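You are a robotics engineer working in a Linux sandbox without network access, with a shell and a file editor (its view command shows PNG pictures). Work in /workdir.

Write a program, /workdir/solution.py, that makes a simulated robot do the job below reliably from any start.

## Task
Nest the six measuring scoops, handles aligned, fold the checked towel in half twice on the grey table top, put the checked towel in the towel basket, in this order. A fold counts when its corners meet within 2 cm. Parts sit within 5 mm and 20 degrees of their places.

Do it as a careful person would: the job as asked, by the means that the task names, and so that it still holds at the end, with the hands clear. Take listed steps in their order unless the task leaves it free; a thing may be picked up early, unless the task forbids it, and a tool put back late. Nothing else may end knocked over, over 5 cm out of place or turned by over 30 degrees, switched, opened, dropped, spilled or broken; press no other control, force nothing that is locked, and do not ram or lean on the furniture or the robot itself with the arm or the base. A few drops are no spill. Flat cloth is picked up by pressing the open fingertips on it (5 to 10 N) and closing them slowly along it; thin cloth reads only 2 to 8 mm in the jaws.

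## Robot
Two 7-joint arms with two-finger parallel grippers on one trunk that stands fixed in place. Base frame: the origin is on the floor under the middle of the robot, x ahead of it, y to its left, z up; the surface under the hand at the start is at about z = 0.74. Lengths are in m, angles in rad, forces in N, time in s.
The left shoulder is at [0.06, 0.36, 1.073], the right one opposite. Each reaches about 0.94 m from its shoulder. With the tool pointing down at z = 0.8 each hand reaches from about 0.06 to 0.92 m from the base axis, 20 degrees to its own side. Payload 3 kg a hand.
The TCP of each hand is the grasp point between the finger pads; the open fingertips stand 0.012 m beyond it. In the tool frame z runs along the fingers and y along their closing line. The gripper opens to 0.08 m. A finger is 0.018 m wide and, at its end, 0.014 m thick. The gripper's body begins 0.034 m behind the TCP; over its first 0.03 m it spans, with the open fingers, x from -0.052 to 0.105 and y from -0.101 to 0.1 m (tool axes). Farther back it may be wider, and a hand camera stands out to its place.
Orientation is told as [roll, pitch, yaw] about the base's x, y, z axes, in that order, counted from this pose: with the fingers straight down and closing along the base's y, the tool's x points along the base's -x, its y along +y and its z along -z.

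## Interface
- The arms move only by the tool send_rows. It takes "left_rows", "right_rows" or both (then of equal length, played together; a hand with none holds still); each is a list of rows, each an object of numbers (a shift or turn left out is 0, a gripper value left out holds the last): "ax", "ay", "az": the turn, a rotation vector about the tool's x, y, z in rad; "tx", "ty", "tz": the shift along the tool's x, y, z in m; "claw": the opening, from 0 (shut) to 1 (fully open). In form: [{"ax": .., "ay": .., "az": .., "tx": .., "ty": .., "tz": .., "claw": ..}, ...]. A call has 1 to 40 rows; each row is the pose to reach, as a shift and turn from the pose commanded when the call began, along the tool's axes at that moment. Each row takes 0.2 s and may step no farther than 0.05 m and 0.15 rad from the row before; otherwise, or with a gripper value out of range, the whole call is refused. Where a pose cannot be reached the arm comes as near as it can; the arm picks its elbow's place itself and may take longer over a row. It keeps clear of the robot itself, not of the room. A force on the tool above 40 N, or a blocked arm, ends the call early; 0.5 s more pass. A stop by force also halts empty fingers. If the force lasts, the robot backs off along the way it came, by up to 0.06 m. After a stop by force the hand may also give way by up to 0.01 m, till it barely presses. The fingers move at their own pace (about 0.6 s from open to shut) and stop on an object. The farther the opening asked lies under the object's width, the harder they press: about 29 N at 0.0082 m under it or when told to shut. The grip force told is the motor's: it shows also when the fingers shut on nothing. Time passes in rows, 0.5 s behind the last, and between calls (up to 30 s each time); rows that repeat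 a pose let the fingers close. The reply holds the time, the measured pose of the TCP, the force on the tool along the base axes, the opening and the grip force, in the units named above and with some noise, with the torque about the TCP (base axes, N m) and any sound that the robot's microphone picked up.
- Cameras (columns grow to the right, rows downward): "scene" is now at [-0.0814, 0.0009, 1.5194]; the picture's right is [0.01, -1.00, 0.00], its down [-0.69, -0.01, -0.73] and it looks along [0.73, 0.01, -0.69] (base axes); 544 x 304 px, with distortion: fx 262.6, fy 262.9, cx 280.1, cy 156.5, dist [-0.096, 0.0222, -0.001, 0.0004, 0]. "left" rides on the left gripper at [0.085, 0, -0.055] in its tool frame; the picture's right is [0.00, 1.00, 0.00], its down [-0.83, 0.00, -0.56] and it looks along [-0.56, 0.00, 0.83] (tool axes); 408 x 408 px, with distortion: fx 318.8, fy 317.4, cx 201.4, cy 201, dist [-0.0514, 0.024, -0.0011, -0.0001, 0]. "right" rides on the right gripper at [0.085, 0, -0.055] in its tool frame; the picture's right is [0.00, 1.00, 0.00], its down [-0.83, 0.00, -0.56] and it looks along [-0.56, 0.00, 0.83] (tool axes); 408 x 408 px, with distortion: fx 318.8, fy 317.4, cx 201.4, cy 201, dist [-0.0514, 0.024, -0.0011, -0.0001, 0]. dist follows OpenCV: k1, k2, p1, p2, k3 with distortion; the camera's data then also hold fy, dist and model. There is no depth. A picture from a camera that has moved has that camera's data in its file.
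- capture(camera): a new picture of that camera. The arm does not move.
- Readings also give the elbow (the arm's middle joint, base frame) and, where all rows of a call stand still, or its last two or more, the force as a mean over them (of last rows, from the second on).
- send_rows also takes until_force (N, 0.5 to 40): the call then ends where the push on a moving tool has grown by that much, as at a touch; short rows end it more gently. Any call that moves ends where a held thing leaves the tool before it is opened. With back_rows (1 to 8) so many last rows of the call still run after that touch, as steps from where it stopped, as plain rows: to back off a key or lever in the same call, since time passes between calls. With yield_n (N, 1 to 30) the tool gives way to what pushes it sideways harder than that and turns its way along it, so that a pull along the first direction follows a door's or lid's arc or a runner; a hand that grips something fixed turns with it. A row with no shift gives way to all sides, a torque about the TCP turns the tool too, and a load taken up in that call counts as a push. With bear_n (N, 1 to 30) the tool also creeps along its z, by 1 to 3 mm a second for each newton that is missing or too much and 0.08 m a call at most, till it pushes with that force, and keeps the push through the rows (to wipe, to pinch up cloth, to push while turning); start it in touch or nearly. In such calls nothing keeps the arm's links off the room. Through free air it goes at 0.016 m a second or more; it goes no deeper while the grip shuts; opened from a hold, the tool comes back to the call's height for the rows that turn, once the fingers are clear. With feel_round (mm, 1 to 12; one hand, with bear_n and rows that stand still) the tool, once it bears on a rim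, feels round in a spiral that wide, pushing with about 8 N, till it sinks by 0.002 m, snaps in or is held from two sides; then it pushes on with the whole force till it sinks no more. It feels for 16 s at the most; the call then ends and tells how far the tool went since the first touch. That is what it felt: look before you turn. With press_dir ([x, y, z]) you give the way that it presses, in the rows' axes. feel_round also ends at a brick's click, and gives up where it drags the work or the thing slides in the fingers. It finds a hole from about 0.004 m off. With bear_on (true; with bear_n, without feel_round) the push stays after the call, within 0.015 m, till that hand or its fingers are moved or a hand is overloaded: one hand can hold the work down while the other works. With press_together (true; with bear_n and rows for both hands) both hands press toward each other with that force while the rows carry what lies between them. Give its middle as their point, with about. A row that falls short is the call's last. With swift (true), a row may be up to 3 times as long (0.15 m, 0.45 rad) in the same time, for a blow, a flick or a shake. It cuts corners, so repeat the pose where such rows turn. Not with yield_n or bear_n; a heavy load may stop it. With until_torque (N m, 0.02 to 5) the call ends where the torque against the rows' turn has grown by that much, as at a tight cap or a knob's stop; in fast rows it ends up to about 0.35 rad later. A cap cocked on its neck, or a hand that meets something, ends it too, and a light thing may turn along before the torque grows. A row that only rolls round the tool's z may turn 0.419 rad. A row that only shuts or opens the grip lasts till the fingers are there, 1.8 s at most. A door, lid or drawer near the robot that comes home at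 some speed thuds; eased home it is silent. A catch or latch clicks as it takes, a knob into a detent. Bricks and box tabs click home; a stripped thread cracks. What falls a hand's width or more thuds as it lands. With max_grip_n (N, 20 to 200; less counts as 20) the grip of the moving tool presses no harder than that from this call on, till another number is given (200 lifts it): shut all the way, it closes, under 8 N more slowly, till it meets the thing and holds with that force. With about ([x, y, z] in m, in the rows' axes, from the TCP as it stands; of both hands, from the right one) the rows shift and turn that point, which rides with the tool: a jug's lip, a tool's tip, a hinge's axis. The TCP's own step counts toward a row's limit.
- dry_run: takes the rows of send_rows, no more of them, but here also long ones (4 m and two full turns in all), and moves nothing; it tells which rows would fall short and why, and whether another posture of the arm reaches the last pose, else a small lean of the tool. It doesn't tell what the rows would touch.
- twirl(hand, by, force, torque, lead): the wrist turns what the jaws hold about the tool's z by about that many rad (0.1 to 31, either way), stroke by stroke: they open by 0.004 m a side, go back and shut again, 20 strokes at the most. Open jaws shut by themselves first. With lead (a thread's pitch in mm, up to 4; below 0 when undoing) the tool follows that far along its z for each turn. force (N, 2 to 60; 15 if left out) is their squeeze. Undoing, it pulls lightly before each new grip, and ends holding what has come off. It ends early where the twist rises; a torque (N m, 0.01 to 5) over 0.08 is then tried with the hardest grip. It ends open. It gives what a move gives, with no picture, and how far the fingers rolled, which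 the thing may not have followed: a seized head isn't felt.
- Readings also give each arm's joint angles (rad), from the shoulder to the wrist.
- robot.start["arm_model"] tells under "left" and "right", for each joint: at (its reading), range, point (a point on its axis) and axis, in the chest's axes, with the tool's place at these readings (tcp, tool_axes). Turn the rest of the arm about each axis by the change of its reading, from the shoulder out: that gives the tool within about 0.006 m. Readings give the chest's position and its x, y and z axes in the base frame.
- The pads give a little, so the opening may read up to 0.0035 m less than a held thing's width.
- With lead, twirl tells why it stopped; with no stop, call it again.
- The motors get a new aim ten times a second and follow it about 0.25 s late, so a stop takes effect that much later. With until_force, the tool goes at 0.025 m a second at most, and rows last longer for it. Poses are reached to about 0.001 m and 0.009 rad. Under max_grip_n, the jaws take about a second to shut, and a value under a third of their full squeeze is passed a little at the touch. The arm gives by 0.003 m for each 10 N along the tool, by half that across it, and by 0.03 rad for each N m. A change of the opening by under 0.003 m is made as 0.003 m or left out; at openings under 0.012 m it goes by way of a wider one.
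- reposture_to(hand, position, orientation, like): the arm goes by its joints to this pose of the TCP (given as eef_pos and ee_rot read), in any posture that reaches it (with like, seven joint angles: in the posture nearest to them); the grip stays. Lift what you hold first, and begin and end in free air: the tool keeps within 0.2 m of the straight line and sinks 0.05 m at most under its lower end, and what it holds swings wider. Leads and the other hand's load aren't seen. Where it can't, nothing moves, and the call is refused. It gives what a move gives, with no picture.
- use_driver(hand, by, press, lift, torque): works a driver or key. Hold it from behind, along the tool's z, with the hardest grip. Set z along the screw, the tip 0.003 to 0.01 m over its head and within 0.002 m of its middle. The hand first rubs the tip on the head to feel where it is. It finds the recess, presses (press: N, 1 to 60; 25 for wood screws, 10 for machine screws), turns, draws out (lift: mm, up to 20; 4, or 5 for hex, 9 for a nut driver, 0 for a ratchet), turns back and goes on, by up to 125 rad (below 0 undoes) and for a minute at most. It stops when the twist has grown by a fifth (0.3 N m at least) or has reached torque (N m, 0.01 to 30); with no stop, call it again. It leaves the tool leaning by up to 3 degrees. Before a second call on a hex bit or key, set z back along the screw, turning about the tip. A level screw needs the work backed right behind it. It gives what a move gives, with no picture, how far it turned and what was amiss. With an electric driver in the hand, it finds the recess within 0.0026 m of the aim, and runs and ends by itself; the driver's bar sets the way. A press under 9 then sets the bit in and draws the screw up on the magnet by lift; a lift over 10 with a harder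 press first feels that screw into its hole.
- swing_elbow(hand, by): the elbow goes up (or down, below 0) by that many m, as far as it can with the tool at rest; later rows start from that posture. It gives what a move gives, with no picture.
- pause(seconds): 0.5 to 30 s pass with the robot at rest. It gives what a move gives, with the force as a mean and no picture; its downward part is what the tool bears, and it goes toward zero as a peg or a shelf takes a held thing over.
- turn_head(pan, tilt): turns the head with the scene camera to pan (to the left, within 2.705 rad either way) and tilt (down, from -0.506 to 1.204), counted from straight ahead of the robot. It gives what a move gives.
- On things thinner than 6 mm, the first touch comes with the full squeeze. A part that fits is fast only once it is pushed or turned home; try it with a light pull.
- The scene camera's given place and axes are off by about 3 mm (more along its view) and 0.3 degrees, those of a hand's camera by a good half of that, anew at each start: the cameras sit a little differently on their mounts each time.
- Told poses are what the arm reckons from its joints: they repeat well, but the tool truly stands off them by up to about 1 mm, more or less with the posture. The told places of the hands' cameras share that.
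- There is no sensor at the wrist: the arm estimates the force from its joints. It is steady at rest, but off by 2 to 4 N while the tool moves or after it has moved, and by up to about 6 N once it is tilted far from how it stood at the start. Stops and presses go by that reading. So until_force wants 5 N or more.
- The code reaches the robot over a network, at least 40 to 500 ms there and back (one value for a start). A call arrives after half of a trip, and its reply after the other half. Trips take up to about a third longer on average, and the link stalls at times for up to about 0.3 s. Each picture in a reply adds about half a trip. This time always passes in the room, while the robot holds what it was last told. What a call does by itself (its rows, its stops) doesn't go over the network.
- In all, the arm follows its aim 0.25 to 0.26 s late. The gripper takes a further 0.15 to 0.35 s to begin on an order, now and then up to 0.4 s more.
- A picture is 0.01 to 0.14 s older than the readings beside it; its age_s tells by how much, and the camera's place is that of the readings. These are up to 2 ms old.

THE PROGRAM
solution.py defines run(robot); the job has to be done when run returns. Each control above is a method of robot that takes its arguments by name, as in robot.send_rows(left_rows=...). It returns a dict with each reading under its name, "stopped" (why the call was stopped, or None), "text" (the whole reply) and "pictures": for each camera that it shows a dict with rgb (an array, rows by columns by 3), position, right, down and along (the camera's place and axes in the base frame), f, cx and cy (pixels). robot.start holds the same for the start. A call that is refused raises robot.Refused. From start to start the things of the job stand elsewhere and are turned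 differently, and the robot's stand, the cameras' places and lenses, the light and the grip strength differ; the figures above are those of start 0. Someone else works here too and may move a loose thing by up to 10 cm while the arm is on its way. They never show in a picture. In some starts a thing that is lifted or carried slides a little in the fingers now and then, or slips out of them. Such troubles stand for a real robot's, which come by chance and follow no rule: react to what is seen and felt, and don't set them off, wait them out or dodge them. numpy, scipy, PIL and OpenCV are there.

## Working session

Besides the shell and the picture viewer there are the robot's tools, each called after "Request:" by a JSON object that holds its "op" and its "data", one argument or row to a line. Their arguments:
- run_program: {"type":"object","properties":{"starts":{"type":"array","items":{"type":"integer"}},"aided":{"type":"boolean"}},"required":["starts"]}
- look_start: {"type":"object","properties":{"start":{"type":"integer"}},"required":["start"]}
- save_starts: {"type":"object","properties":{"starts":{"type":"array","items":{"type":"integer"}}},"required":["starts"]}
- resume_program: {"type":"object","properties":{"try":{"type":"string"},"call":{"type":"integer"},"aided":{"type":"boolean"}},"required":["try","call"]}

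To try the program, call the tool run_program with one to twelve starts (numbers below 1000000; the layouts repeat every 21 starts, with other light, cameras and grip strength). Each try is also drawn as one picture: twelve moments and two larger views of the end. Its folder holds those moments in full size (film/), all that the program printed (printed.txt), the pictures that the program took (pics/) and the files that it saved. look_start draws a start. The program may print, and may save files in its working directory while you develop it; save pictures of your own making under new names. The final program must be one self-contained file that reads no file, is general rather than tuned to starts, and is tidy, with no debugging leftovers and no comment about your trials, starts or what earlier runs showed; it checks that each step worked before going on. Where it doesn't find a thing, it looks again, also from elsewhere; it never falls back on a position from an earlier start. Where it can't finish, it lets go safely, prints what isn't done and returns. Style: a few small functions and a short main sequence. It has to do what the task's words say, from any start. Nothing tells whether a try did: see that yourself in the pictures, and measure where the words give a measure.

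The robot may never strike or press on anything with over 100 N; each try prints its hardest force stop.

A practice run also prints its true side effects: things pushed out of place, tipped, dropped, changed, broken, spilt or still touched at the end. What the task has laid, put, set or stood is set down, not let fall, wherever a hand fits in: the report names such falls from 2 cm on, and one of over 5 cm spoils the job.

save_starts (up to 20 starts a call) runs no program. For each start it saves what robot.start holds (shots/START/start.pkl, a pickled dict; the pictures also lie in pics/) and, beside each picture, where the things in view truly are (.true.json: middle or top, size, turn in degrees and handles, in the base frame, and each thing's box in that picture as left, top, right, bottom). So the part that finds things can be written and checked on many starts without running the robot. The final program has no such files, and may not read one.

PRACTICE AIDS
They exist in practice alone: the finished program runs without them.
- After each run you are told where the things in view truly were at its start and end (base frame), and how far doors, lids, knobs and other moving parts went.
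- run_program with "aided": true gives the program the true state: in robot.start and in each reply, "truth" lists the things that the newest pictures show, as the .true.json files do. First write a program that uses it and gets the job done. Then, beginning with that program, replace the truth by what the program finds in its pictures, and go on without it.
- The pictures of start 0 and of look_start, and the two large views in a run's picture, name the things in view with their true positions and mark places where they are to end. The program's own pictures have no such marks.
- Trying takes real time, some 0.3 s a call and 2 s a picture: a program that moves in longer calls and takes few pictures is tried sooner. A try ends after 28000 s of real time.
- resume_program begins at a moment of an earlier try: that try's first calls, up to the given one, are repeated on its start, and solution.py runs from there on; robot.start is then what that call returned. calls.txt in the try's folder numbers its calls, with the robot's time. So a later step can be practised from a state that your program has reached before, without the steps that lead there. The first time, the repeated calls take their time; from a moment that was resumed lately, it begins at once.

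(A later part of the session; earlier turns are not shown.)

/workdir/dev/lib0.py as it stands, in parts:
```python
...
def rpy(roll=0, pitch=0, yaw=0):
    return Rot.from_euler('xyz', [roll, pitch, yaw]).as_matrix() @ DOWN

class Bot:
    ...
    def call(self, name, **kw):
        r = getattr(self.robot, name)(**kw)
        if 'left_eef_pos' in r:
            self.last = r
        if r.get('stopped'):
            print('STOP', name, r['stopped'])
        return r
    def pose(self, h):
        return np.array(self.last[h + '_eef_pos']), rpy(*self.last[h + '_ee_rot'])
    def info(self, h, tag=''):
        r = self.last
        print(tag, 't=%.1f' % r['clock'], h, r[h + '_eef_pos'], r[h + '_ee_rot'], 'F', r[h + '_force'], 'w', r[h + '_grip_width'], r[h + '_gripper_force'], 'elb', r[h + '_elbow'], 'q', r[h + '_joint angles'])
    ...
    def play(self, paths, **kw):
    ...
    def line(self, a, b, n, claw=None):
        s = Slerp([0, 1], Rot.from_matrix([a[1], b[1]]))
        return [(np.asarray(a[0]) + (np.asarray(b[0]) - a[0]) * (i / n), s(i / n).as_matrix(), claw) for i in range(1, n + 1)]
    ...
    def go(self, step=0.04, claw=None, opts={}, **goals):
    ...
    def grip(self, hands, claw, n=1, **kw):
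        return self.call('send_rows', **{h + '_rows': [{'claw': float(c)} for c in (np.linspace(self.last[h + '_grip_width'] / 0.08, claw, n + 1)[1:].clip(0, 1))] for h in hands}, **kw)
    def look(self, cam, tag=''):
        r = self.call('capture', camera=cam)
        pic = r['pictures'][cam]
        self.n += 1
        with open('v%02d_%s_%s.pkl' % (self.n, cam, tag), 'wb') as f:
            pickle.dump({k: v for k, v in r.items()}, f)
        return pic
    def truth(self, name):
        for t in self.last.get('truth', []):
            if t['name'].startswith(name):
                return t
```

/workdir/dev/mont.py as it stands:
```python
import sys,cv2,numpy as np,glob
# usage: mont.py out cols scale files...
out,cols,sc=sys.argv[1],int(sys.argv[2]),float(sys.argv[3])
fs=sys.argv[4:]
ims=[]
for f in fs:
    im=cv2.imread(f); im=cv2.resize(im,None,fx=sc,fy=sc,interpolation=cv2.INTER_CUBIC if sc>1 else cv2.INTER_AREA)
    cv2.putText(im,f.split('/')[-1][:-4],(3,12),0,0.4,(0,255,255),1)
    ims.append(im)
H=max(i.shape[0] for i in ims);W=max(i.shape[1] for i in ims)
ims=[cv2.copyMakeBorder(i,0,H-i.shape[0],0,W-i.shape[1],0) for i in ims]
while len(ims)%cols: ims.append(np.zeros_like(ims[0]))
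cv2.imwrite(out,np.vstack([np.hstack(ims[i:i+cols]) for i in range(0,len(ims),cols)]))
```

View /workdir/dev/m.png

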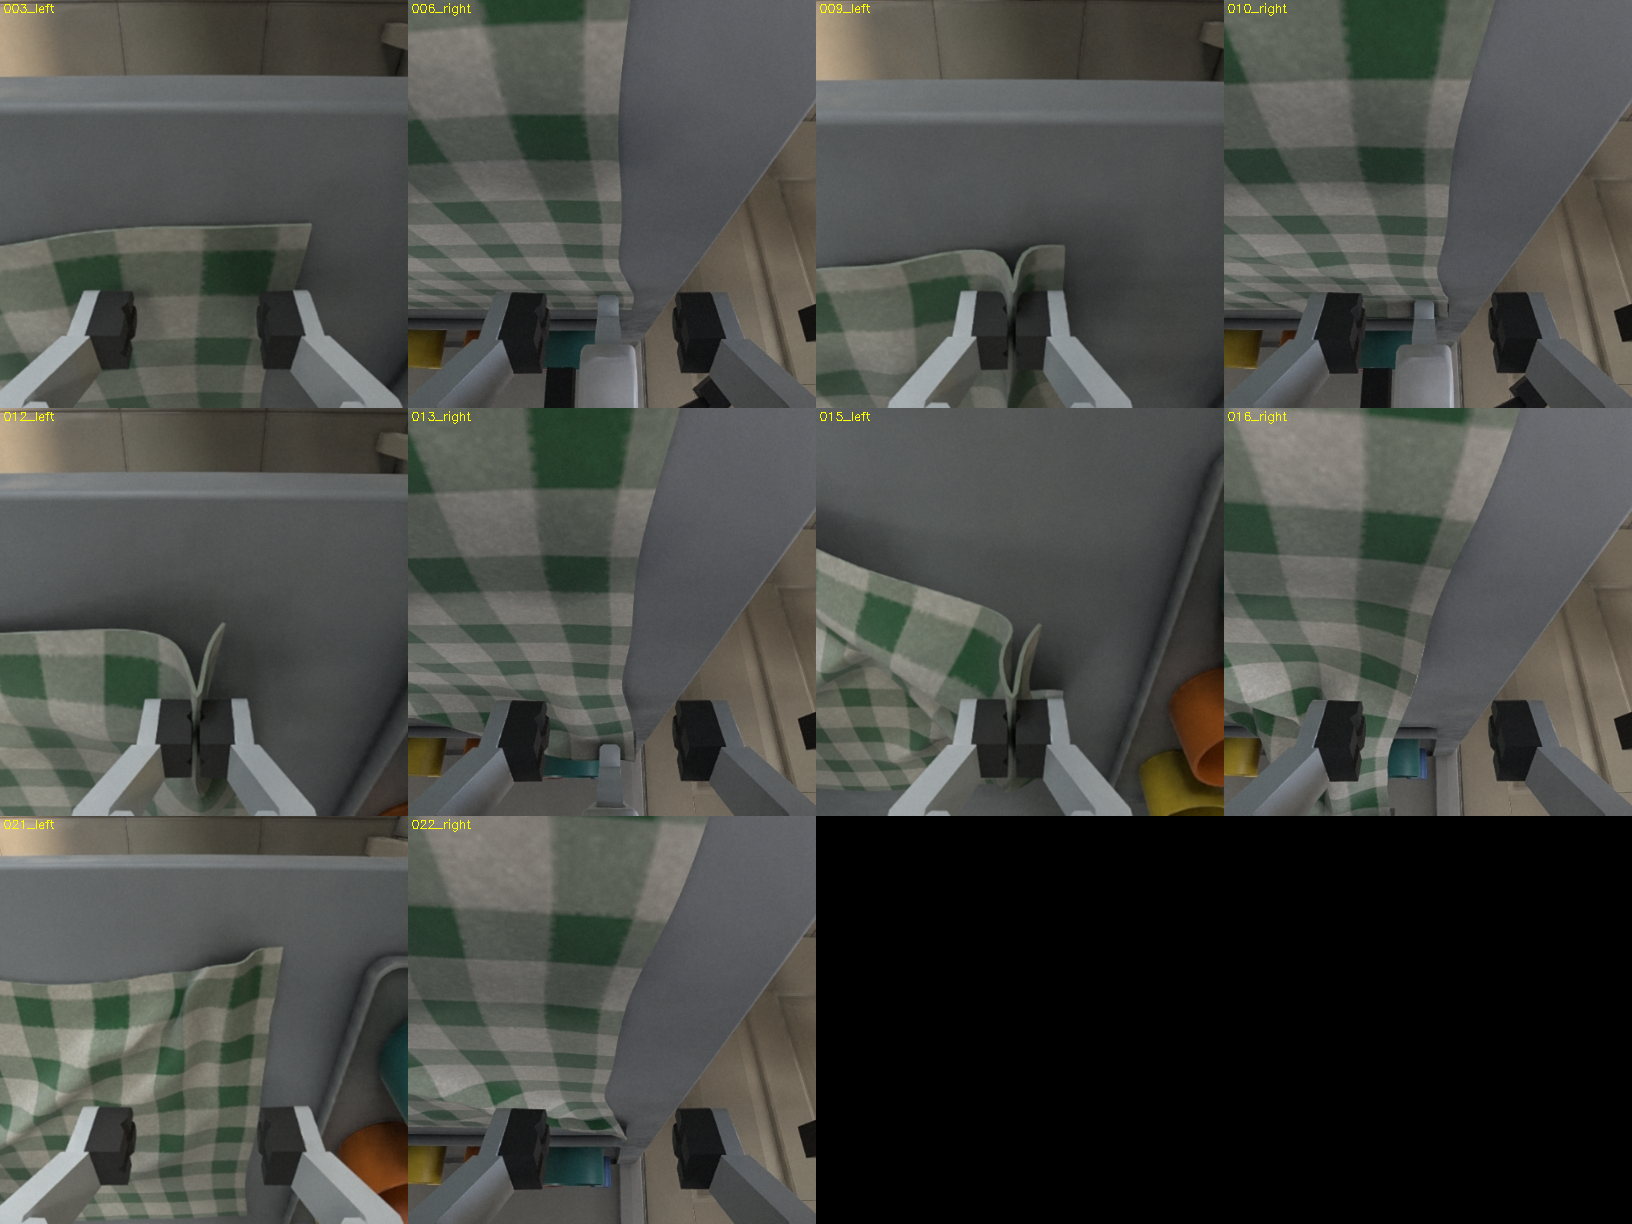

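```bash
cd /workdir; cat >> dev/lib0.py <<'E'

def tw(b, tag=''):
    t=b.truth('checked')
    if t:
        c=np.array(t['own_corners'])
        d=lambda i,j: round(1000*np.linalg.norm(c[i]-c[j]))
        print('  ',tag,'towel', t['own_corners'], t['top_z'], t['lies_open'], 'd03 %d d12 %d d01 %d d23 %d d02 %d d13 %d'%(d(0,3),d(1,2),d(0,1),d(2,3),d(0,2),d(1,3)), {k:v for k,v in t.items() if k not in ('own_corners','top_z','lies_open','name','box','corners','centre')})
        return c
def brief(b,hs,tag=''):
    r=b.last
    print(tag,'t=%.1f'%r['clock'],*[(h[0],r[h+'_eef_pos'],r[h+'_ee_rot'],'F',r[h+'_force'],'w',r[h+'_grip_width']) for h in hs])
def pinch(b, spec, opening=0.04, force=7, z=0.762, n=10):
    # spec: hand -> (xy, R, shift_xy)
    b.go(claw=opening/0.08, **{h:([*s[0],z+0.04],s[1]) for h,s in spec.items()})
    b.go(step=0.02, **{h:([*s[0],z],s[1]) for h,s in spec.items()})
    b.call('send_rows', bear_n=force, **{h+'_rows':[{}]*8 for h in spec})
    brief(b,spec,'pressed')
    paths={}
    for h,s in spec.items():
        p,R=b.pose(h)
        paths[h]=[(p+np.array([*s[2],0])*min(1,i/n),R,max(0,opening/0.08*(1-i/n))) for i in range(1,n+3)]
    b.play(paths,bear_n=force)
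    brief(b,spec,'pinched')
E
cat > dev/e3.py <<'E'
def run(robot):
    b = Bot(robot)
    H=('left','right')
    c = tw(b)
    u = c[0,:2]-c[1,:2]; W=np.linalg.norm(u); u/=W
    v = np.array([u[1],-u[0]])
    yaw=np.arctan2(v[1],v[0])
    m,e=0.030,0.014
    pinch(b,{'left':(c[0,:2]-m*u+e*v,rpy(yaw=yaw),-0.019*u),'right':(c[1,:2]+m*u+e*v,rpy(yaw=yaw),0.019*u)})
    tw(b)
    b.look('left'); 
    half=np.linalg.norm(b.pose('left')[0]-b.pose('right')[0])/2
    yc=c[:,1].mean()
    def both(x,z,pitch,y=None):
        y=yc if y is None else y
        return {'left':([x,y+half,z],rpy(pitch=pitch)),'right':([x,y-half,z],rpy(pitch=pitch))}
    b.go(step=0.02,**{h:(b.pose(h)[0]+[0,0,0.04],b.pose(h)[1]) for h in H})
    b.go(step=0.02,**both(0.44,0.84,0.2))
    brief(b,H,'pulled')
    b.look('scene'); b.look('left'); c=tw(b)
    xf=(c[2,0]+c[3,0])/2; yc=(c[2,1]+c[3,1])/2
    b.go(step=0.02,**both(xf-0.15,0.74+0.165,0.5))
    b.look('scene'); b.look('left'); tw(b)
    b.go(step=0.02,**both(xf-0.02,0.775,0.65))
    brief(b,H,'over')
    b.look('scene'); b.look('left'); tw(b)
    paths={}
    for h,s in zip(H,(1,-1)):
        p,R=b.pose(h)
        paths[h]=[(p+np.array([0,s*0.019,0])*min(1,i/5),R,min(0.5,0.1*i)) for i in range(1,8)]
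    b.play(paths)
    b.look('left'); tw(b)
    b.go(step=0.02,**{h:(b.pose(h)[0]+[0.04,0,0.06],b.pose(h)[1]) for h in H})
    b.look('left'); b.look('right'); tw(b)
    b.go(**both(0.62,1.05,0.4))
    b.look('scene');b.look('left'); b.look('right'); tw(b)
E
cat dev/lib0.py dev/e3.py > solution.py
cat > dev/show.sh <<'E'
#!/bin/bash
# show.sh rundir cols scale
d=$1; python3 /workdir/dev/mont.py /workdir/dev/m.png ${2:-4} ${3:-0.75} $(ls $d/pics/*.png | grep -v /000_)
E
chmod +x dev/show.sh
```

```text
(no output)
```

Request:
{"op": "run_program", "data": {
  "starts": [0],
  "aided": true
}}

```text
start 0: the program ran to its end; ended at 24 s after 24 calls; force stops 0; side effects: none; picture: runs/006_start0/film.png
truly, at the start (base frame, m): orange measuring scoop middle [0.735, 0.281, 0.769], turned 90.0 degrees; yellow measuring scoop middle [0.835, 0.276, 0.769], turned 90.0 degrees; purple measuring scoop middle [0.785, 0.358, 0.769], turned -90.0 degrees; red measuring scoop middle [0.677, 0.362, 0.769], turned -90.0 degrees; blue measuring scoop middle [0.589, 0.373, 0.768], turned -90.0 degrees; checked towel middle [0.725, -0.074, 0.741], its own corners [[0.55, 0.135, 0.741], [0.577, -0.287, 0.741], [0.893, -0.277, 0.741], [0.866, 0.145, 0.742]], 100% lying open; grey table top top [0.78, -0.06, 0.74], turned -90.0 degrees; towel basket top [0.723, -0.44, 0.744], turned -90.0 degrees; teal measuring scoop middle [0.625, 0.285, 0.769], turned 90.0 degrees; door lever middle [0.389, 0.622, 1.021], turned to -0.0 degrees (shut 0.0, open 40.0); draining tray middle [0.723, 0.315, 0.747], turned -90.0 degrees
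truly, at the end (base frame, m): orange measuring scoop middle [0.735, 0.281, 0.769], turned 90.0 degrees; yellow measuring scoop middle [0.835, 0.276, 0.769], turned 90.0 degrees; purple measuring scoop middle [0.785, 0.358, 0.769], turned -90.0 degrees; red measuring scoop middle [0.677, 0.362, 0.769], turned -90.0 degrees; blue measuring scoop middle [0.589, 0.373, 0.768], turned -90.0 degrees; checked towel middle [0.645, -0.082, 0.745], its own corners [[0.644, 0.118, 0.744], [0.651, -0.245, 0.749], [0.714, -0.292, 0.741], [0.698, 0.131, 0.742]], 45% lying open; grey table top top [0.78, -0.06, 0.74], turned -90.0 degrees; towel basket top [0.723, -0.44, 0.744], turned -90.0 degrees; teal measuring scoop middle [0.625, 0.285, 0.769], turned 90.0 degrees; towel basket middle [0.723, -0.44, 0.76], turned -90.0 degrees; draining tray middle [0.723, 0.315, 0.747], turned -90.0 degrees
truly, parts that move: door lever turns from 0 (shut) to 40 (open) degrees: -0 at the start, -0 to -0 on the way, -0 at the end
    towel [[0.55, 0.135, 0.741], [0.577, -0.287, 0.741], [0.893, -0.277, 0.741], [0.866, 0.145, 0.742]] 0.743 1.0 d03 316 d12 316 d01 423 d23 423 d02 536 d13 520 {}
pressed t=5.5 ('l', [0.5673, 0.1059, 0.754], [0.0, -0.007, 0.063], 'F', [-1.0, 2.1, 6.3], 'w', 0.04) ('r', [0.5886, -0.2565, 0.7547], [0.002, 0.0, 0.064], 'F', [-1.4, -0.4, 5.9], 'w', 0.04)
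pinched t=8.5 ('l', [0.5689, 0.0871, 0.7539], [-0.005, -0.004, 0.066], 'F', [-1.4, 2.6, 9.3], 'w', 0.0027) ('r', [0.5883, -0.2374, 0.7545], [0.004, -0.005, 0.063], 'F', [-0.4, 0.3, 6.7], 'w', 0.0027)
    towel [[0.553, 0.099, 0.74], [0.576, -0.251, 0.741], [0.887, -0.277, 0.741], [0.862, 0.145, 0.742]] 0.755 0.97 d03 312 d12 312 d01 351 d23 423 d02 503 d13 488 {}
pulled t=11.9 ('l', [0.4406, 0.0914, 0.8398], [0.0, 0.197, 0.0], 'F', [0.5, 2.4, -0.3], 'w', 0.0027) ('r', [0.4399, -0.2333, 0.84], [-0.005, 0.202, -0.002], 'F', [0.0, -0.5, 0.9], 'w', 0.0027)
    towel [[0.42, 0.1, 0.818], [0.422, -0.24, 0.815], [0.706, -0.289, 0.741], [0.702, 0.134, 0.742]] 0.844 0.9 d03 294 d12 298 d01 340 d23 423 d02 489 d13 473 {}
    towel [[0.528, 0.092, 0.89], [0.531, -0.248, 0.887], [0.709, -0.29, 0.741], [0.7, 0.133, 0.742]] 0.913 0.58 d03 231 d12 234 d01 340 d23 423 d02 448 d13 441 {}
over t=17.0 ('l', [0.6749, 0.0857, 0.7827], [0.008, 0.639, 0.005], 'F', [-0.1, 1.9, 0.5], 'w', 0.0027) ('r', [0.6839, -0.2393, 0.7761], [0.002, 0.642, 0.002], 'F', [-0.3, 1.3, 0.8], 'w', 0.0027)
    towel [[0.646, 0.09, 0.771], [0.657, -0.242, 0.76], [0.714, -0.292, 0.741], [0.698, 0.131, 0.742]] 0.793 0.45 d03 72 d12 78 d01 332 d23 423 d02 389 d13 376 {}
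    towel [[0.644, 0.118, 0.744], [0.652, -0.247, 0.752], [0.714, -0.292, 0.741], [0.698, 0.131, 0.742]] 0.781 0.45 d03 56 d12 77 d01 365 d23 423 d02 416 d13 381 {}
    towel [[0.644, 0.118, 0.744], [0.651, -0.245, 0.75], [0.714, -0.292, 0.741], [0.698, 0.131, 0.742]] 0.779 0.45 d03 56 d12 79 d01 363 d23 423 d02 416 d13 379 {}
    towel [[0.644, 0.118, 0.744], [0.651, -0.245, 0.749], [0.714, -0.292, 0.741], [0.698, 0.131, 0.742]] 0.779 0.45 d03 56 d12 79 d01 363 d23 423 d02 416 d13 379 {}
```

```bash
cd /workdir; d=$(ls -d runs/* | tail -1); dev/show.sh $d 4 0.8
```

```text
(no output)
```

View /workdir/dev/m.png

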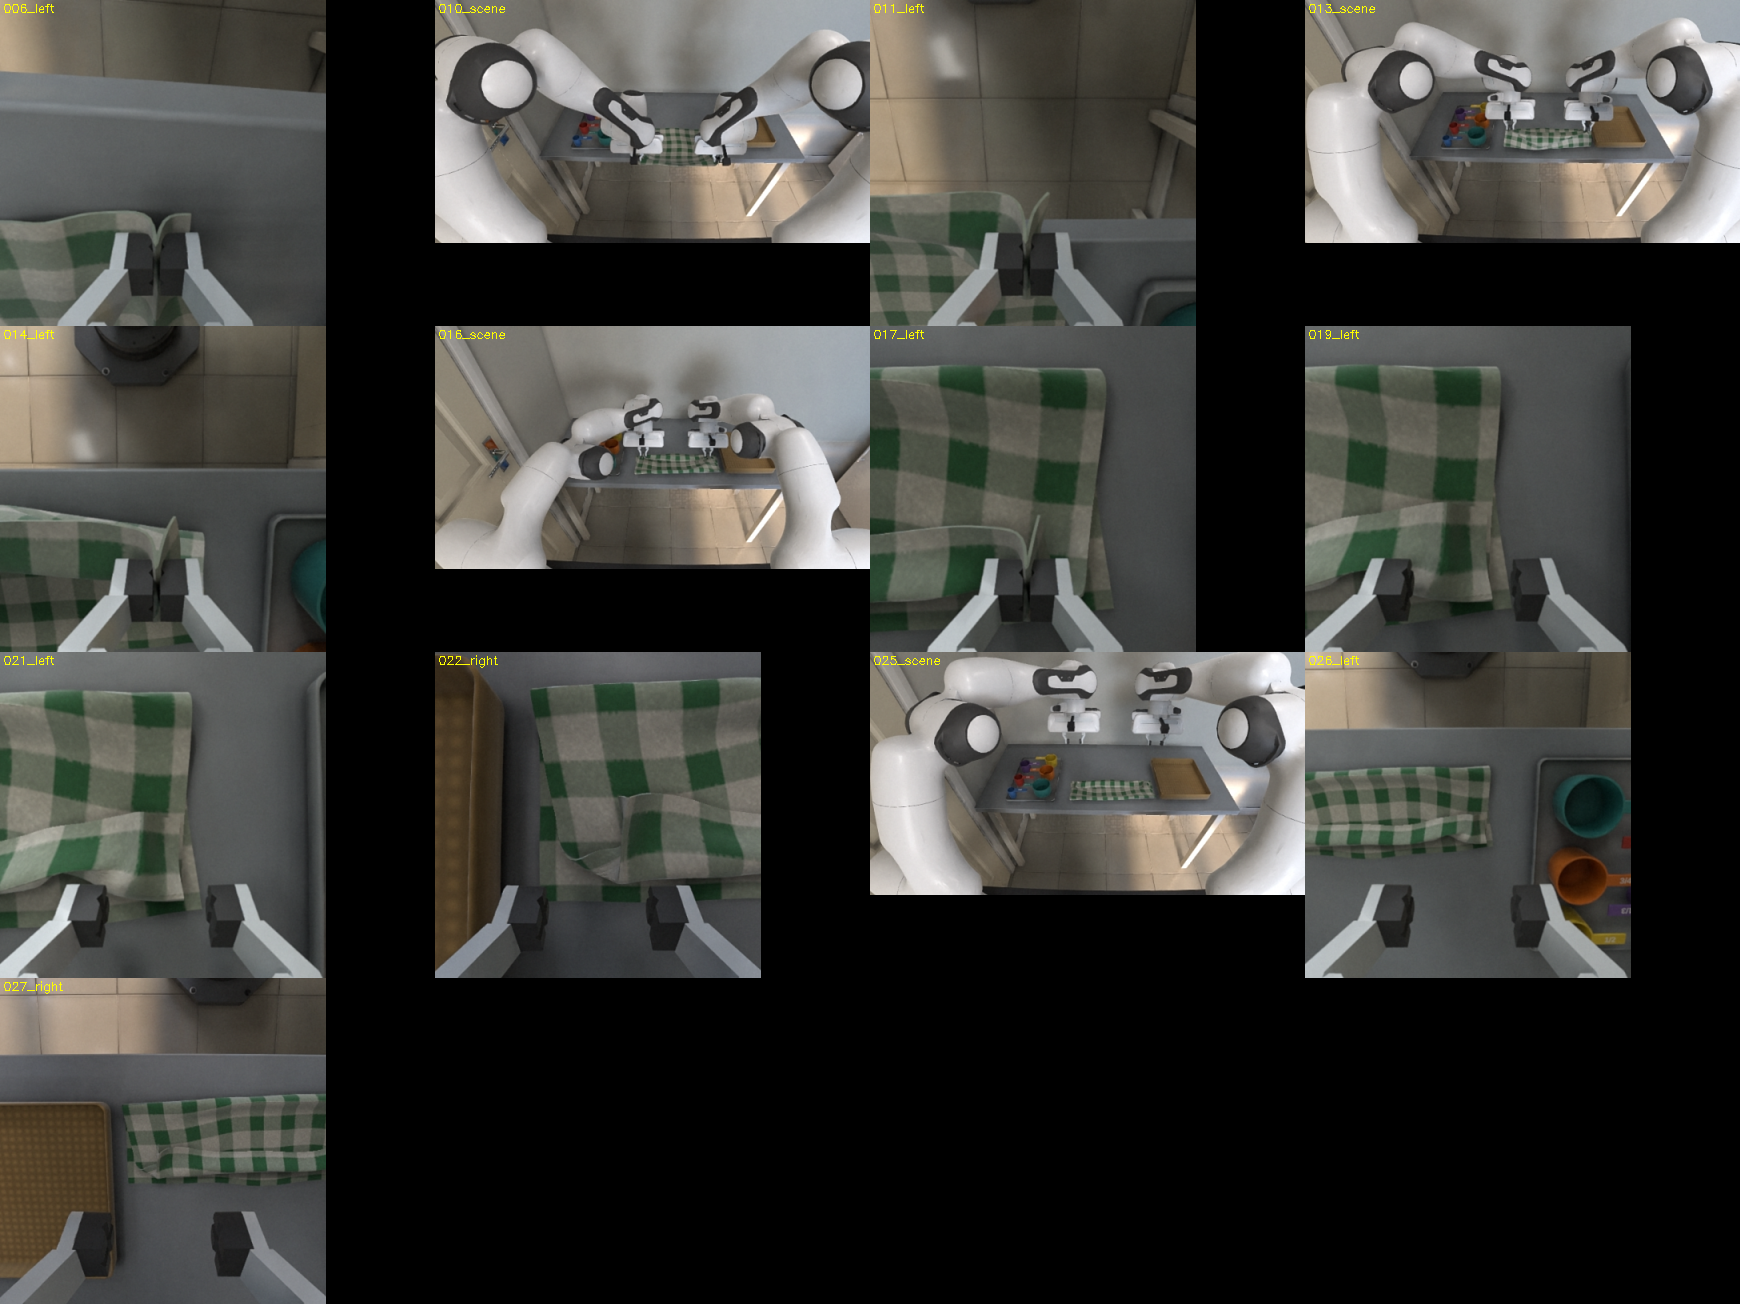

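```bash
cd /workdir; cat > dev/e4.py <<'E'
def run(robot):
    b = Bot(robot)
    H=('left','right')
    c = tw(b)
    u = c[0,:2]-c[1,:2]; W=np.linalg.norm(u); u/=W
    v = np.array([u[1],-u[0]])
    yaw=np.arctan2(v[1],v[0])
    m=0.014
    op=0.03
    Y=1.5
    # left: outer finger just off the cloth; right: outer finger 5 mm on it
    pinch(b,{'left':(c[0,:2]-m*u+(op/2-0.004)*v,rpy(yaw=yaw+Y),0*u),'right':(c[1,:2]+m*u+(op/2+0.005)*v,rpy(yaw=yaw-Y),0*u)},opening=op)
    b.info('left'); b.info('right')
    tw(b)
    b.look('left'); b.look('right')
    half=np.linalg.norm(b.pose('left')[0]-b.pose('right')[0])/2
    yc=c[:,1].mean()
    def both(x,z,pitch,y=None):
        y=yc if y is None else y
        Ry=Rot.from_rotvec([0,pitch,0]).as_matrix()
        return {'left':([x,y+half,z],Ry@rpy(yaw=Y)),'right':([x,y-half,z],Ry@rpy(yaw=-Y))}
    b.go(step=0.02,**{h:(b.pose(h)[0]+[0,0,0.04],b.pose(h)[1]) for h in H})
    b.go(step=0.02,**both(0.46,0.84,0.0))
    brief(b,H,'pulled')
    b.info('left'); b.info('right')
    b.look('left'); b.look('right'); c=tw(b)
    xf=(c[2,0]+c[3,0])/2; yc=(c[2,1]+c[3,1])/2
    b.go(step=0.02,**both(xf-0.15,0.74+0.16,0.0))
    tw(b)
    b.go(step=0.02,**both(xf-0.01,0.765,0.2))
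    brief(b,H,'over')
    b.look('left'); b.look('right'); tw(b)
    b.grip(H,0.4,n=4)
    b.look('left'); b.look('right'); tw(b)
    b.go(step=0.02,**{h:(b.pose(h)[0]+[0.03,0,0.04],b.pose(h)[1]) for h in H})
    b.look('left'); b.look('right'); c=tw(b)
    b.go(left=([0.5,0.3,1.0],rpy()),right=([0.6,-0.1,1.0],rpy(pitch=0.3)),claw=1)
    b.look('right'); c=tw(b)
    mid=np.array([(c[2,0]+c[3,0])/2-0.078,(c[2,1]+c[3,1])/2])
    b.go(right=[([*mid,0.80],rpy(yaw=-0.6)),([*mid,0.765],rpy(yaw=-0.6))])
    b.go(right=[([*mid,0.765],rpy(yaw=0))])
    b.call('send_rows', bear_n=5, right_rows=[{}]*8)
    p,R=b.pose('right')
    b.play({'right':b.line((p,R),(p+[0.12,0,0],rpy(yaw=1.57)),30)},bear_n=5)
    brief(b,H,'turned')
    b.go(right=[(b.pose('right')[0]+[0,0,0.05],b.pose('right')[1]),([0.68,mid[1],1.05],rpy(pitch=0.3))])
    b.look('right'); b.look('scene'); c=tw(b)
E
cat dev/lib0.py dev/e4.py > solution.py
cat > dev/mont.py <<'E'
import sys,cv2,numpy as np,glob
out,cols,sc=sys.argv[1],int(sys.argv[2]),float(sys.argv[3])
ims=[]
S=int(408*sc)
for f in sys.argv[4:]:
    im=cv2.imread(f)
    if im.shape[:2]==(304,544): im=im[30:274,150:394]
    k=S/max(im.shape[:2])
    im=cv2.resize(im,None,fx=k,fy=k,interpolation=cv2.INTER_CUBIC if k>1 else cv2.INTER_AREA)
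    im=(255*(im/255.)**0.8).astype(np.uint8)
    cv2.putText(im,f.split('/')[-1][:-4],(3,12),0,0.4,(0,255,255),1)
    ims.append(cv2.copyMakeBorder(im,0,S+2-im.shape[0],0,S+2-im.shape[1],0))
while len(ims)%cols: ims.append(np.zeros_like(ims[0]))
cv2.imwrite(out,np.vstack([np.hstack(ims[i:i+cols]) for i in range(0,len(ims),cols)]))
E
```

```text
(no output)
```

Request:
{"op": "run_program", "data": {
  "starts": [0],
  "aided": true
}}

```text
start 0: the program ran to its end; ended at 43 s after 29 calls; force stops 1, the hardest at 45 N; side effects: none; picture: runs/007_start0/film.png
truly, at the start (base frame, m): orange measuring scoop middle [0.735, 0.281, 0.769], turned 90.0 degrees; yellow measuring scoop middle [0.835, 0.276, 0.769], turned 90.0 degrees; purple measuring scoop middle [0.785, 0.358, 0.769], turned -90.0 degrees; red measuring scoop middle [0.677, 0.362, 0.769], turned -90.0 degrees; blue measuring scoop middle [0.589, 0.373, 0.768], turned -90.0 degrees; checked towel middle [0.725, -0.074, 0.741], its own corners [[0.55, 0.135, 0.741], [0.577, -0.287, 0.741], [0.893, -0.277, 0.741], [0.866, 0.145, 0.742]], 100% lying open; grey table top top [0.78, -0.06, 0.74], turned -90.0 degrees; towel basket top [0.723, -0.44, 0.744], turned -90.0 degrees; teal measuring scoop middle [0.625, 0.285, 0.769], turned 90.0 degrees; door lever middle [0.389, 0.622, 1.021], turned to -0.0 degrees (shut 0.0, open 40.0); draining tray middle [0.723, 0.315, 0.747], turned -90.0 degrees
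truly, at the end (base frame, m): orange measuring scoop middle [0.735, 0.281, 0.769], turned 90.0 degrees; yellow measuring scoop middle [0.835, 0.276, 0.769], turned 90.0 degrees; purple measuring scoop middle [0.785, 0.358, 0.769], turned -90.0 degrees; red measuring scoop middle [0.677, 0.362, 0.769], turned -90.0 degrees; blue measuring scoop middle [0.589, 0.373, 0.768], turned -90.0 degrees; checked towel middle [0.739, -0.128, 0.745], its own corners [[0.59, 0.077, 0.741], [0.614, -0.312, 0.757], [0.927, -0.297, 0.742], [0.809, 0.054, 0.742]], 80% lying open; grey table top top [0.78, -0.06, 0.74], turned -90.0 degrees; towel basket top [0.768, -0.437, 0.744], turned -92.0 degrees; teal measuring scoop middle [0.625, 0.285, 0.769], turned 90.0 degrees; draining tray middle [0.723, 0.315, 0.747], turned -90.0 degrees; door lever middle [0.389, 0.622, 1.021], turned to -0.0 degrees (shut 0.0, open 40.0); towel basket middle [0.768, -0.437, 0.76], turned -92.0 degrees
truly, parts that move: door lever turns from 0 (shut) to 40 (open) degrees: -0 at the start, -0 to -0 on the way, -0 at the end
296, -0.303, 1.291] q [0.265, 0.585, -0.086, 2.199, 0.141, 0.354, 1.497]
    towel [[0.556, 0.134, 0.741], [0.577, -0.272, 0.741], [0.88, -0.286, 0.741], [0.863, 0.137, 0.742]] 0.754 1.0 d03 307 d12 303 d01 407 d23 423 d02 530 d13 499 {}
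pulled t=13.1 ('l', [0.4601, 0.1259, 0.8391], [0.0, 0.002, 1.497], 'F', [0.2, 1.9, 0.8], 'w', 0.002) ('r', [0.4598, -0.2684, 0.8394], [0.002, -0.001, -1.497], 'F', [1.0, -1.3, 1.3], 'w', 0.0034)
 t=13.1 left [0.4601, 0.1259, 0.8391] [0.0, 0.002, 1.497] F [0.2, 1.9, 0.8] w 0.002 0.0 elb [0.177, 0.27, 1.3648] q [0.789, 0.215, -0.241, 2.52, 0.131, 0.415, 1.932]
 t=13.1 right [0.4598, -0.2684, 0.8394] [0.002, -0.001, -1.497] F [1.0, -1.3, 1.3] w 0.0034 0.1 elb [0.1688, -0.329, 1.379] q [0.398, 0.101, -0.164, 2.695, 0.044, 0.347, 1.693]
    towel [[0.524, 0.126, 0.741], [0.495, -0.285, 0.689], [0.765, -0.309, 0.774], [0.834, 0.065, 0.742]] 0.774 0.96 d03 316 d12 284 d01 415 d23 382 d02 498 d13 490 {}
    towel [[0.524, 0.126, 0.741], [0.506, -0.285, 0.688], [0.765, -0.309, 0.774], [0.834, 0.065, 0.742]] 0.774 0.95 d03 316 d12 274 d01 415 d23 382 d02 498 d13 483 {}
STOP send_rows stopped in row 10 (right hand): the force on the tool passed its limit at 45 N (the readings are from after the stop); the commanded pose is now the measured one
over t=19.0 ('l', [0.7736, 0.0761, 0.7793], [0.173, 0.006, 1.506], 'F', [-0.4, 0.6, -0.3], 'w', 0.002) ('r', [0.7939, -0.3192, 0.7949], [-0.161, 0.017, -1.505], 'F', [1.2, 2.5, 6.1], 'w', 0.0032)
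    towel [[0.524, 0.126, 0.741], [0.506, -0.285, 0.688], [0.764, -0.306, 0.778], [0.834, 0.065, 0.742]] 0.778 0.95 d03 316 d12 274 d01 415 d23 379 d02 496 d13 483 {}
    towel [[0.524, 0.126, 0.741], [0.507, -0.285, 0.688], [0.764, -0.302, 0.78], [0.834, 0.065, 0.742]] 0.78 0.95 d03 316 d12 273 d01 415 d23 376 d02 492 d13 482 {}
    towel [[0.524, 0.126, 0.741], [0.507, -0.285, 0.688], [0.764, -0.302, 0.78], [0.834, 0.065, 0.742]] 0.78 0.95 d03 316 d12 273 d01 415 d23 376 d02 492 d13 482 {}
    towel [[0.524, 0.126, 0.741], [0.507, -0.285, 0.688], [0.764, -0.302, 0.78], [0.834, 0.065, 0.742]] 0.78 0.95 d03 316 d12 273 d01 415 d23 376 d02 492 d13 482 {}
turned t=39.4 ('l', [0.4997, 0.3, 1.0], [0.002, 0.0, -0.002], 'F', [0.2, 0.5, 1.1], 'w', 0.0797) ('r', [0.8218, -0.1188, 0.7547], [-0.004, -0.004, 1.323], 'F', [0.3, 0.4, 3.3], 'w', 0.0799)
    towel [[0.59, 0.077, 0.741], [0.614, -0.312, 0.757], [0.927, -0.297, 0.742], [0.809, 0.054, 0.742]] 0.769 0.8 d03 220 d12 314 d01 390 d23 370 d02 503 d13 415 {}
```

```bash
cd /workdir; d=$(ls -d runs/* | tail -1); head -8 $d/printed.txt; dev/show.sh $d 5 0.7
```

```text
    towel [[0.55, 0.135, 0.741], [0.577, -0.287, 0.741], [0.893, -0.277, 0.741], [0.866, 0.145, 0.742]] 0.743 1.0 d03 316 d12 316 d01 423 d23 423 d02 536 d13 520 {}
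pressed t=6.5 ('l', [0.5627, 0.1214, 0.7537], [-0.009, 0.0, 1.565], 'F', [-0.8, -0.2, 5.4], 'w', 0.0298) ('r', [0.5959, -0.2723, 0.7547], [0.003, 0.0, -1.435], 'F', [-1.5, 0.4, 5.3], 'w', 0.0304)
STOP send_rows stopped in row 9 (left hand): the held thing left the tool; the commanded pose is now the measured one
pinched t=9.1 ('l', [0.5631, 0.1209, 0.7542], [-0.01, 0.003, 1.564], 'F', [-0.7, 2.0, 0.7], 'w', 0.002) ('r', [0.597, -0.2717, 0.755], [0.009, 0.002, -1.438], 'F', [-0.8, 0.9, 2.2], 'w', 0.0017)
 t=9.1 left [0.5631, 0.1209, 0.7542] [-0.01, 0.003, 1.564] F [-0.7, 2.0, 0.7] w 0.002 0.0 elb [0.276, 0.237, 1.2859] q [0.546, 0.607, -0.089, 2.154, 0.134, 0.374, 1.913]
 t=9.1 right [0.597, -0.2717, 0.755] [0.009, 0.002, -1.438] F [-0.8, 0.9, 2.2] w 0.0017 29.4 elb [0.296, -0.303, 1.291] q [0.265, 0.585, -0.086, 2.199, 0.141, 0.354, 1.497]
    towel [[0.556, 0.134, 0.741], [0.577, -0.272, 0.741], [0.88, -0.286, 0.741], [0.863, 0.137, 0.742]] 0.754 1.0 d03 307 d12 303 d01 407 d23 423 d02 530 d13 499 {}
pulled t=13.1 ('l', [0.4601, 0.1259, 0.8391], [0.0, 0.002, 1.497], 'F', [0.2, 1.9, 0.8], 'w', 0.002) ('r', [0.4598, -0.2684, 0.8394], [0.002, -0.001, -1.497], 'F', [1.0, -1.3, 1.3], 'w', 0.0034)
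```

View /workdir/dev/m.png

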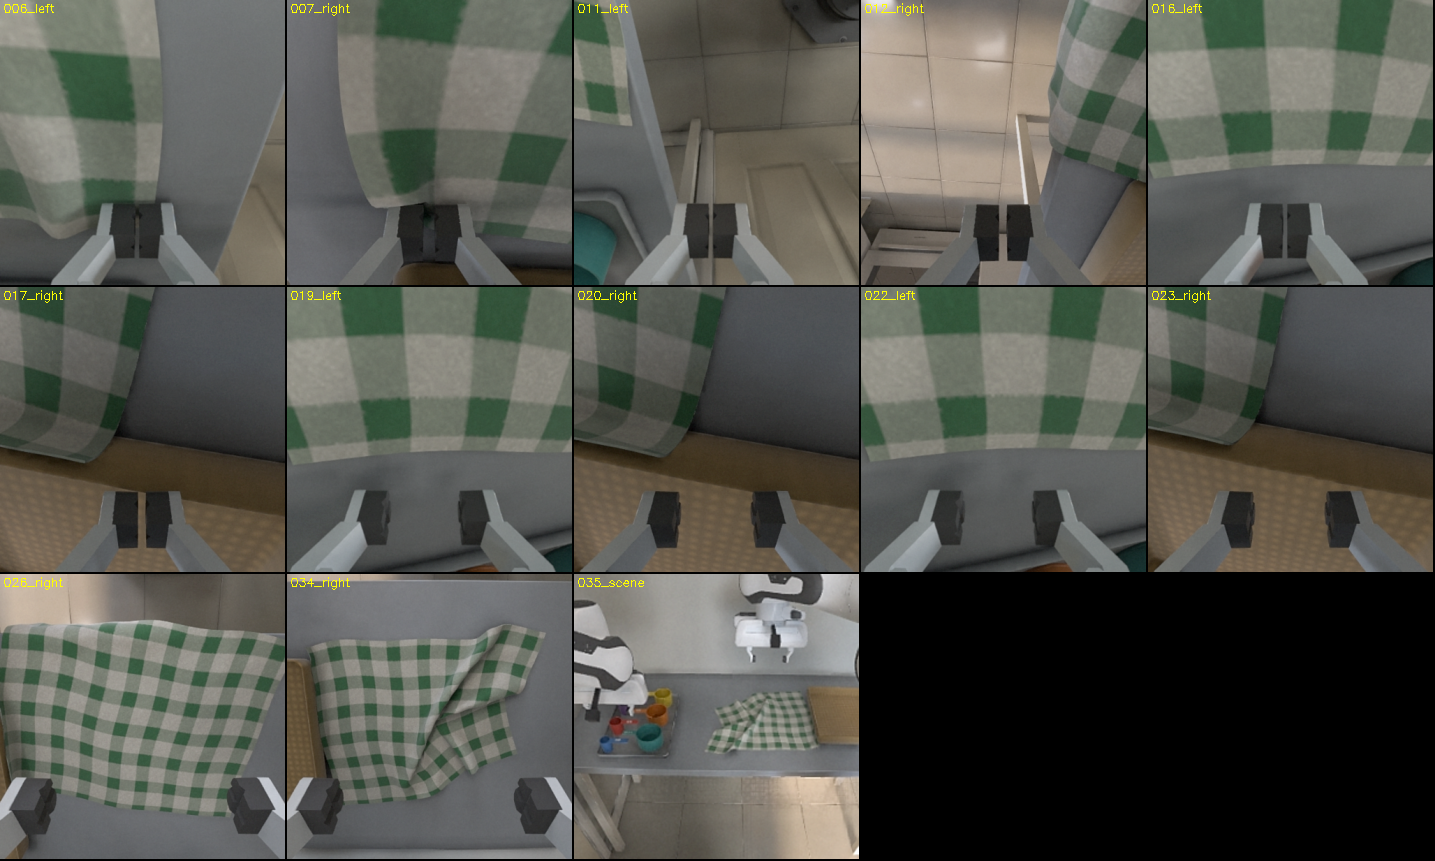

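```bash
cd /workdir; cat >> dev/lib0.py <<'E'
    if b.last['stopped']:
        b.call('send_rows', **{h+'_rows':[{'claw':0.0}]*3 for h in spec})
        brief(b,spec,'again')
E
cat > dev/e4.py <<'E'
def run(robot):
    b = Bot(robot)
    H=('left','right')
    c = tw(b)
    u = c[0,:2]-c[1,:2]; W=np.linalg.norm(u); u/=W
    v = np.array([u[1],-u[0]])
    yaw=np.arctan2(v[1],v[0])
    m=0.014
    op=0.03
    Y=1.5
    pinch(b,{'left':(c[0,:2]-m*u+(op/2+0.004)*v,rpy(yaw=yaw+Y),0*u),'right':(c[1,:2]+m*u+(op/2+0.007)*v,rpy(yaw=yaw-Y),0*u)},opening=op,force=9)
    tw(b)
    b.look('left'); b.look('right')
    half=np.linalg.norm(b.pose('left')[0]-b.pose('right')[0])/2
    yc=c[:,1].mean()
    def both(x,z,pitch,y=None):
        y=yc if y is None else y
        Ry=Rot.from_rotvec([0,pitch,0]).as_matrix()
        return {'left':([x,y+half,z],Ry@rpy(yaw=Y)),'right':([x,y-half,z],Ry@rpy(yaw=-Y))}
    b.go(step=0.02,**{h:(b.pose(h)[0]+[0,0,0.04],b.pose(h)[1]) for h in H})
    b.go(step=0.02,**both(0.46,0.84,0.0))
    brief(b,H,'pulled')
    b.look('left'); b.look('right'); c=tw(b)
    if min(c[:2,2])<0.79: return
    xf=(c[2,0]+c[3,0])/2; yc=(c[2,1]+c[3,1])/2
    b.go(step=0.02,**both(xf-0.15,0.74+0.16,0.0))
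    tw(b)
    b.go(step=0.02,**both(xf-0.015,0.765,0.1))
    brief(b,H,'over')
    b.look('left'); b.look('right'); tw(b)
    b.grip(H,0.4,n=4)
    b.look('left'); b.look('right'); tw(b)
    b.go(step=0.02,**{h:(b.pose(h)[0]+[0.03,0,0.04],b.pose(h)[1]) for h in H})
    b.look('left'); b.look('right'); c=tw(b)
    b.go(left=([0.5,0.3,1.0],rpy()),right=([0.6,-0.1,1.0],rpy(pitch=0.3)),claw=1)
    b.look('right'); c=tw(b)
    mid=np.array([(c[2,0]+c[3,0])/2-0.078,(c[2,1]+c[3,1])/2])
    b.go(right=[([*mid,0.80],rpy(yaw=0)),([*mid,0.765],rpy(yaw=0))])
    b.call('send_rows', bear_n=6, right_rows=[{}]*8)
    p,R=b.pose('right')
    b.play({'right':b.line((p,R),(p+[0.12,0,0],rpy(yaw=1.57)),30)},bear_n=6)
    brief(b,H,'turned')
    b.go(right=[(b.pose('right')[0]+[0,0,0.05],b.pose('right')[1]),([0.68,mid[1],1.05],rpy(pitch=0.3))])
    b.look('right'); b.look('scene'); c=tw(b)
E
cat dev/lib0.py dev/e4.py > solution.py
```

```text
(no output)
```

Request:
{"op": "run_program", "data": {
  "starts": [0],
  "aided": true
}}

```text
start 0: the program ran to its end; ended at 20 s after 10 calls; force stops 0; side effects: checked towel is still touched; picture: runs/008_start0/film.png
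truly, at the start (base frame, m): orange measuring scoop middle [0.735, 0.281, 0.769], turned 90.0 degrees; yellow measuring scoop middle [0.835, 0.276, 0.769], turned 90.0 degrees; purple measuring scoop middle [0.785, 0.358, 0.769], turned -90.0 degrees; red measuring scoop middle [0.677, 0.362, 0.769], turned -90.0 degrees; blue measuring scoop middle [0.589, 0.373, 0.768], turned -90.0 degrees; checked towel middle [0.725, -0.074, 0.741], its own corners [[0.55, 0.135, 0.741], [0.577, -0.287, 0.741], [0.893, -0.277, 0.741], [0.866, 0.145, 0.742]], 100% lying open; grey table top top [0.78, -0.06, 0.74], turned -90.0 degrees; towel basket top [0.723, -0.44, 0.744], turned -90.0 degrees; teal measuring scoop middle [0.625, 0.285, 0.769], turned 90.0 degrees; door lever middle [0.389, 0.622, 1.021], turned to -0.0 degrees (shut 0.0, open 40.0); draining tray middle [0.723, 0.315, 0.747], turned -90.0 degrees
truly, at the end (base frame, m): red measuring scoop middle [0.677, 0.362, 0.769], turned -90.0 degrees; blue measuring scoop middle [0.589, 0.373, 0.768], turned -90.0 degrees; checked towel middle [0.61, -0.126, 0.751], its own corners [[0.502, 0.111, 0.732], [0.447, -0.253, 0.81], [0.7, -0.297, 0.783], [0.804, 0.042, 0.742]], 91% lying open; grey table top top [0.78, -0.06, 0.74], turned -90.0 degrees; teal measuring scoop middle [0.625, 0.285, 0.769], turned 90.0 degrees; towel basket middle [0.723, -0.44, 0.76], turned -90.0 degrees; draining tray middle [0.723, 0.315, 0.747], turned -90.0 degrees
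truly, parts that move: door lever turns from 0 (shut) to 40 (open) degrees: -0 at the start, -0 to -0 on the way, -0 at the end
    towel [[0.55, 0.135, 0.741], [0.577, -0.287, 0.741], [0.893, -0.277, 0.741], [0.866, 0.145, 0.742]] 0.743 1.0 d03 316 d12 316 d01 423 d23 423 d02 536 d13 520 {}
pressed t=6.3 ('l', [0.5712, 0.1213, 0.7539], [-0.005, 0.0, 1.565], 'F', [-0.9, 1.3, 8.1], 'w', 0.03) ('r', [0.5976, -0.2721, 0.7546], [0.005, -0.002, -1.436], 'F', [-1.8, -1.0, 8.8], 'w', 0.0305)
pinched t=15.5 ('l', [0.5716, 0.121, 0.7538], [-0.01, 0.0, 1.562], 'F', [-0.4, 1.1, 9.1], 'w', 0.002) ('r', [0.5988, -0.2717, 0.7546], [0.009, 0.002, -1.431], 'F', [-1.9, 2.2, 8.8], 'w', 0.0017)
    towel [[0.562, 0.135, 0.74], [0.586, -0.281, 0.74], [0.882, -0.284, 0.741], [0.864, 0.139, 0.742]] 0.752 1.0 d03 302 d12 296 d01 417 d23 423 d02 527 d13 504 {}
pulled t=19.5 ('l', [0.4601, 0.1254, 0.8409], [0.002, 0.005, 1.503], 'F', [0.5, 2.0, 0.6], 'w', 0.0) ('r', [0.4604, -0.2677, 0.84], [-0.002, 0.003, -1.497], 'F', [0.9, 0.4, 1.8], 'w', 0.0017)
    towel [[0.502, 0.111, 0.732], [0.447, -0.253, 0.809], [0.7, -0.297, 0.783], [0.804, 0.042, 0.742]] 0.836 0.91 d03 310 d12 258 d01 376 d23 357 d02 456 d13 468 {}
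```

```bash
cd /workdir; d=$(ls -d runs/* | tail -1); head -5 $d/printed.txt; dev/show.sh $d 5 0.7
```

```text
    towel [[0.55, 0.135, 0.741], [0.577, -0.287, 0.741], [0.893, -0.277, 0.741], [0.866, 0.145, 0.742]] 0.743 1.0 d03 316 d12 316 d01 423 d23 423 d02 536 d13 520 {}
pressed t=6.3 ('l', [0.5712, 0.1213, 0.7539], [-0.005, 0.0, 1.565], 'F', [-0.9, 1.3, 8.1], 'w', 0.03) ('r', [0.5976, -0.2721, 0.7546], [0.005, -0.002, -1.436], 'F', [-1.8, -1.0, 8.8], 'w', 0.0305)
pinched t=15.5 ('l', [0.5716, 0.121, 0.7538], [-0.01, 0.0, 1.562], 'F', [-0.4, 1.1, 9.1], 'w', 0.002) ('r', [0.5988, -0.2717, 0.7546], [0.009, 0.002, -1.431], 'F', [-1.9, 2.2, 8.8], 'w', 0.0017)
    towel [[0.562, 0.135, 0.74], [0.586, -0.281, 0.74], [0.882, -0.284, 0.741], [0.864, 0.139, 0.742]] 0.752 1.0 d03 302 d12 296 d01 417 d23 423 d02 527 d13 504 {}
pulled t=19.5 ('l', [0.4601, 0.1254, 0.8409], [0.002, 0.005, 1.503], 'F', [0.5, 2.0, 0.6], 'w', 0.0) ('r', [0.4604, -0.2677, 0.84], [-0.002, 0.003, -1.497], 'F', [0.9, 0.4, 1.8], 'w', 0.0017)
```

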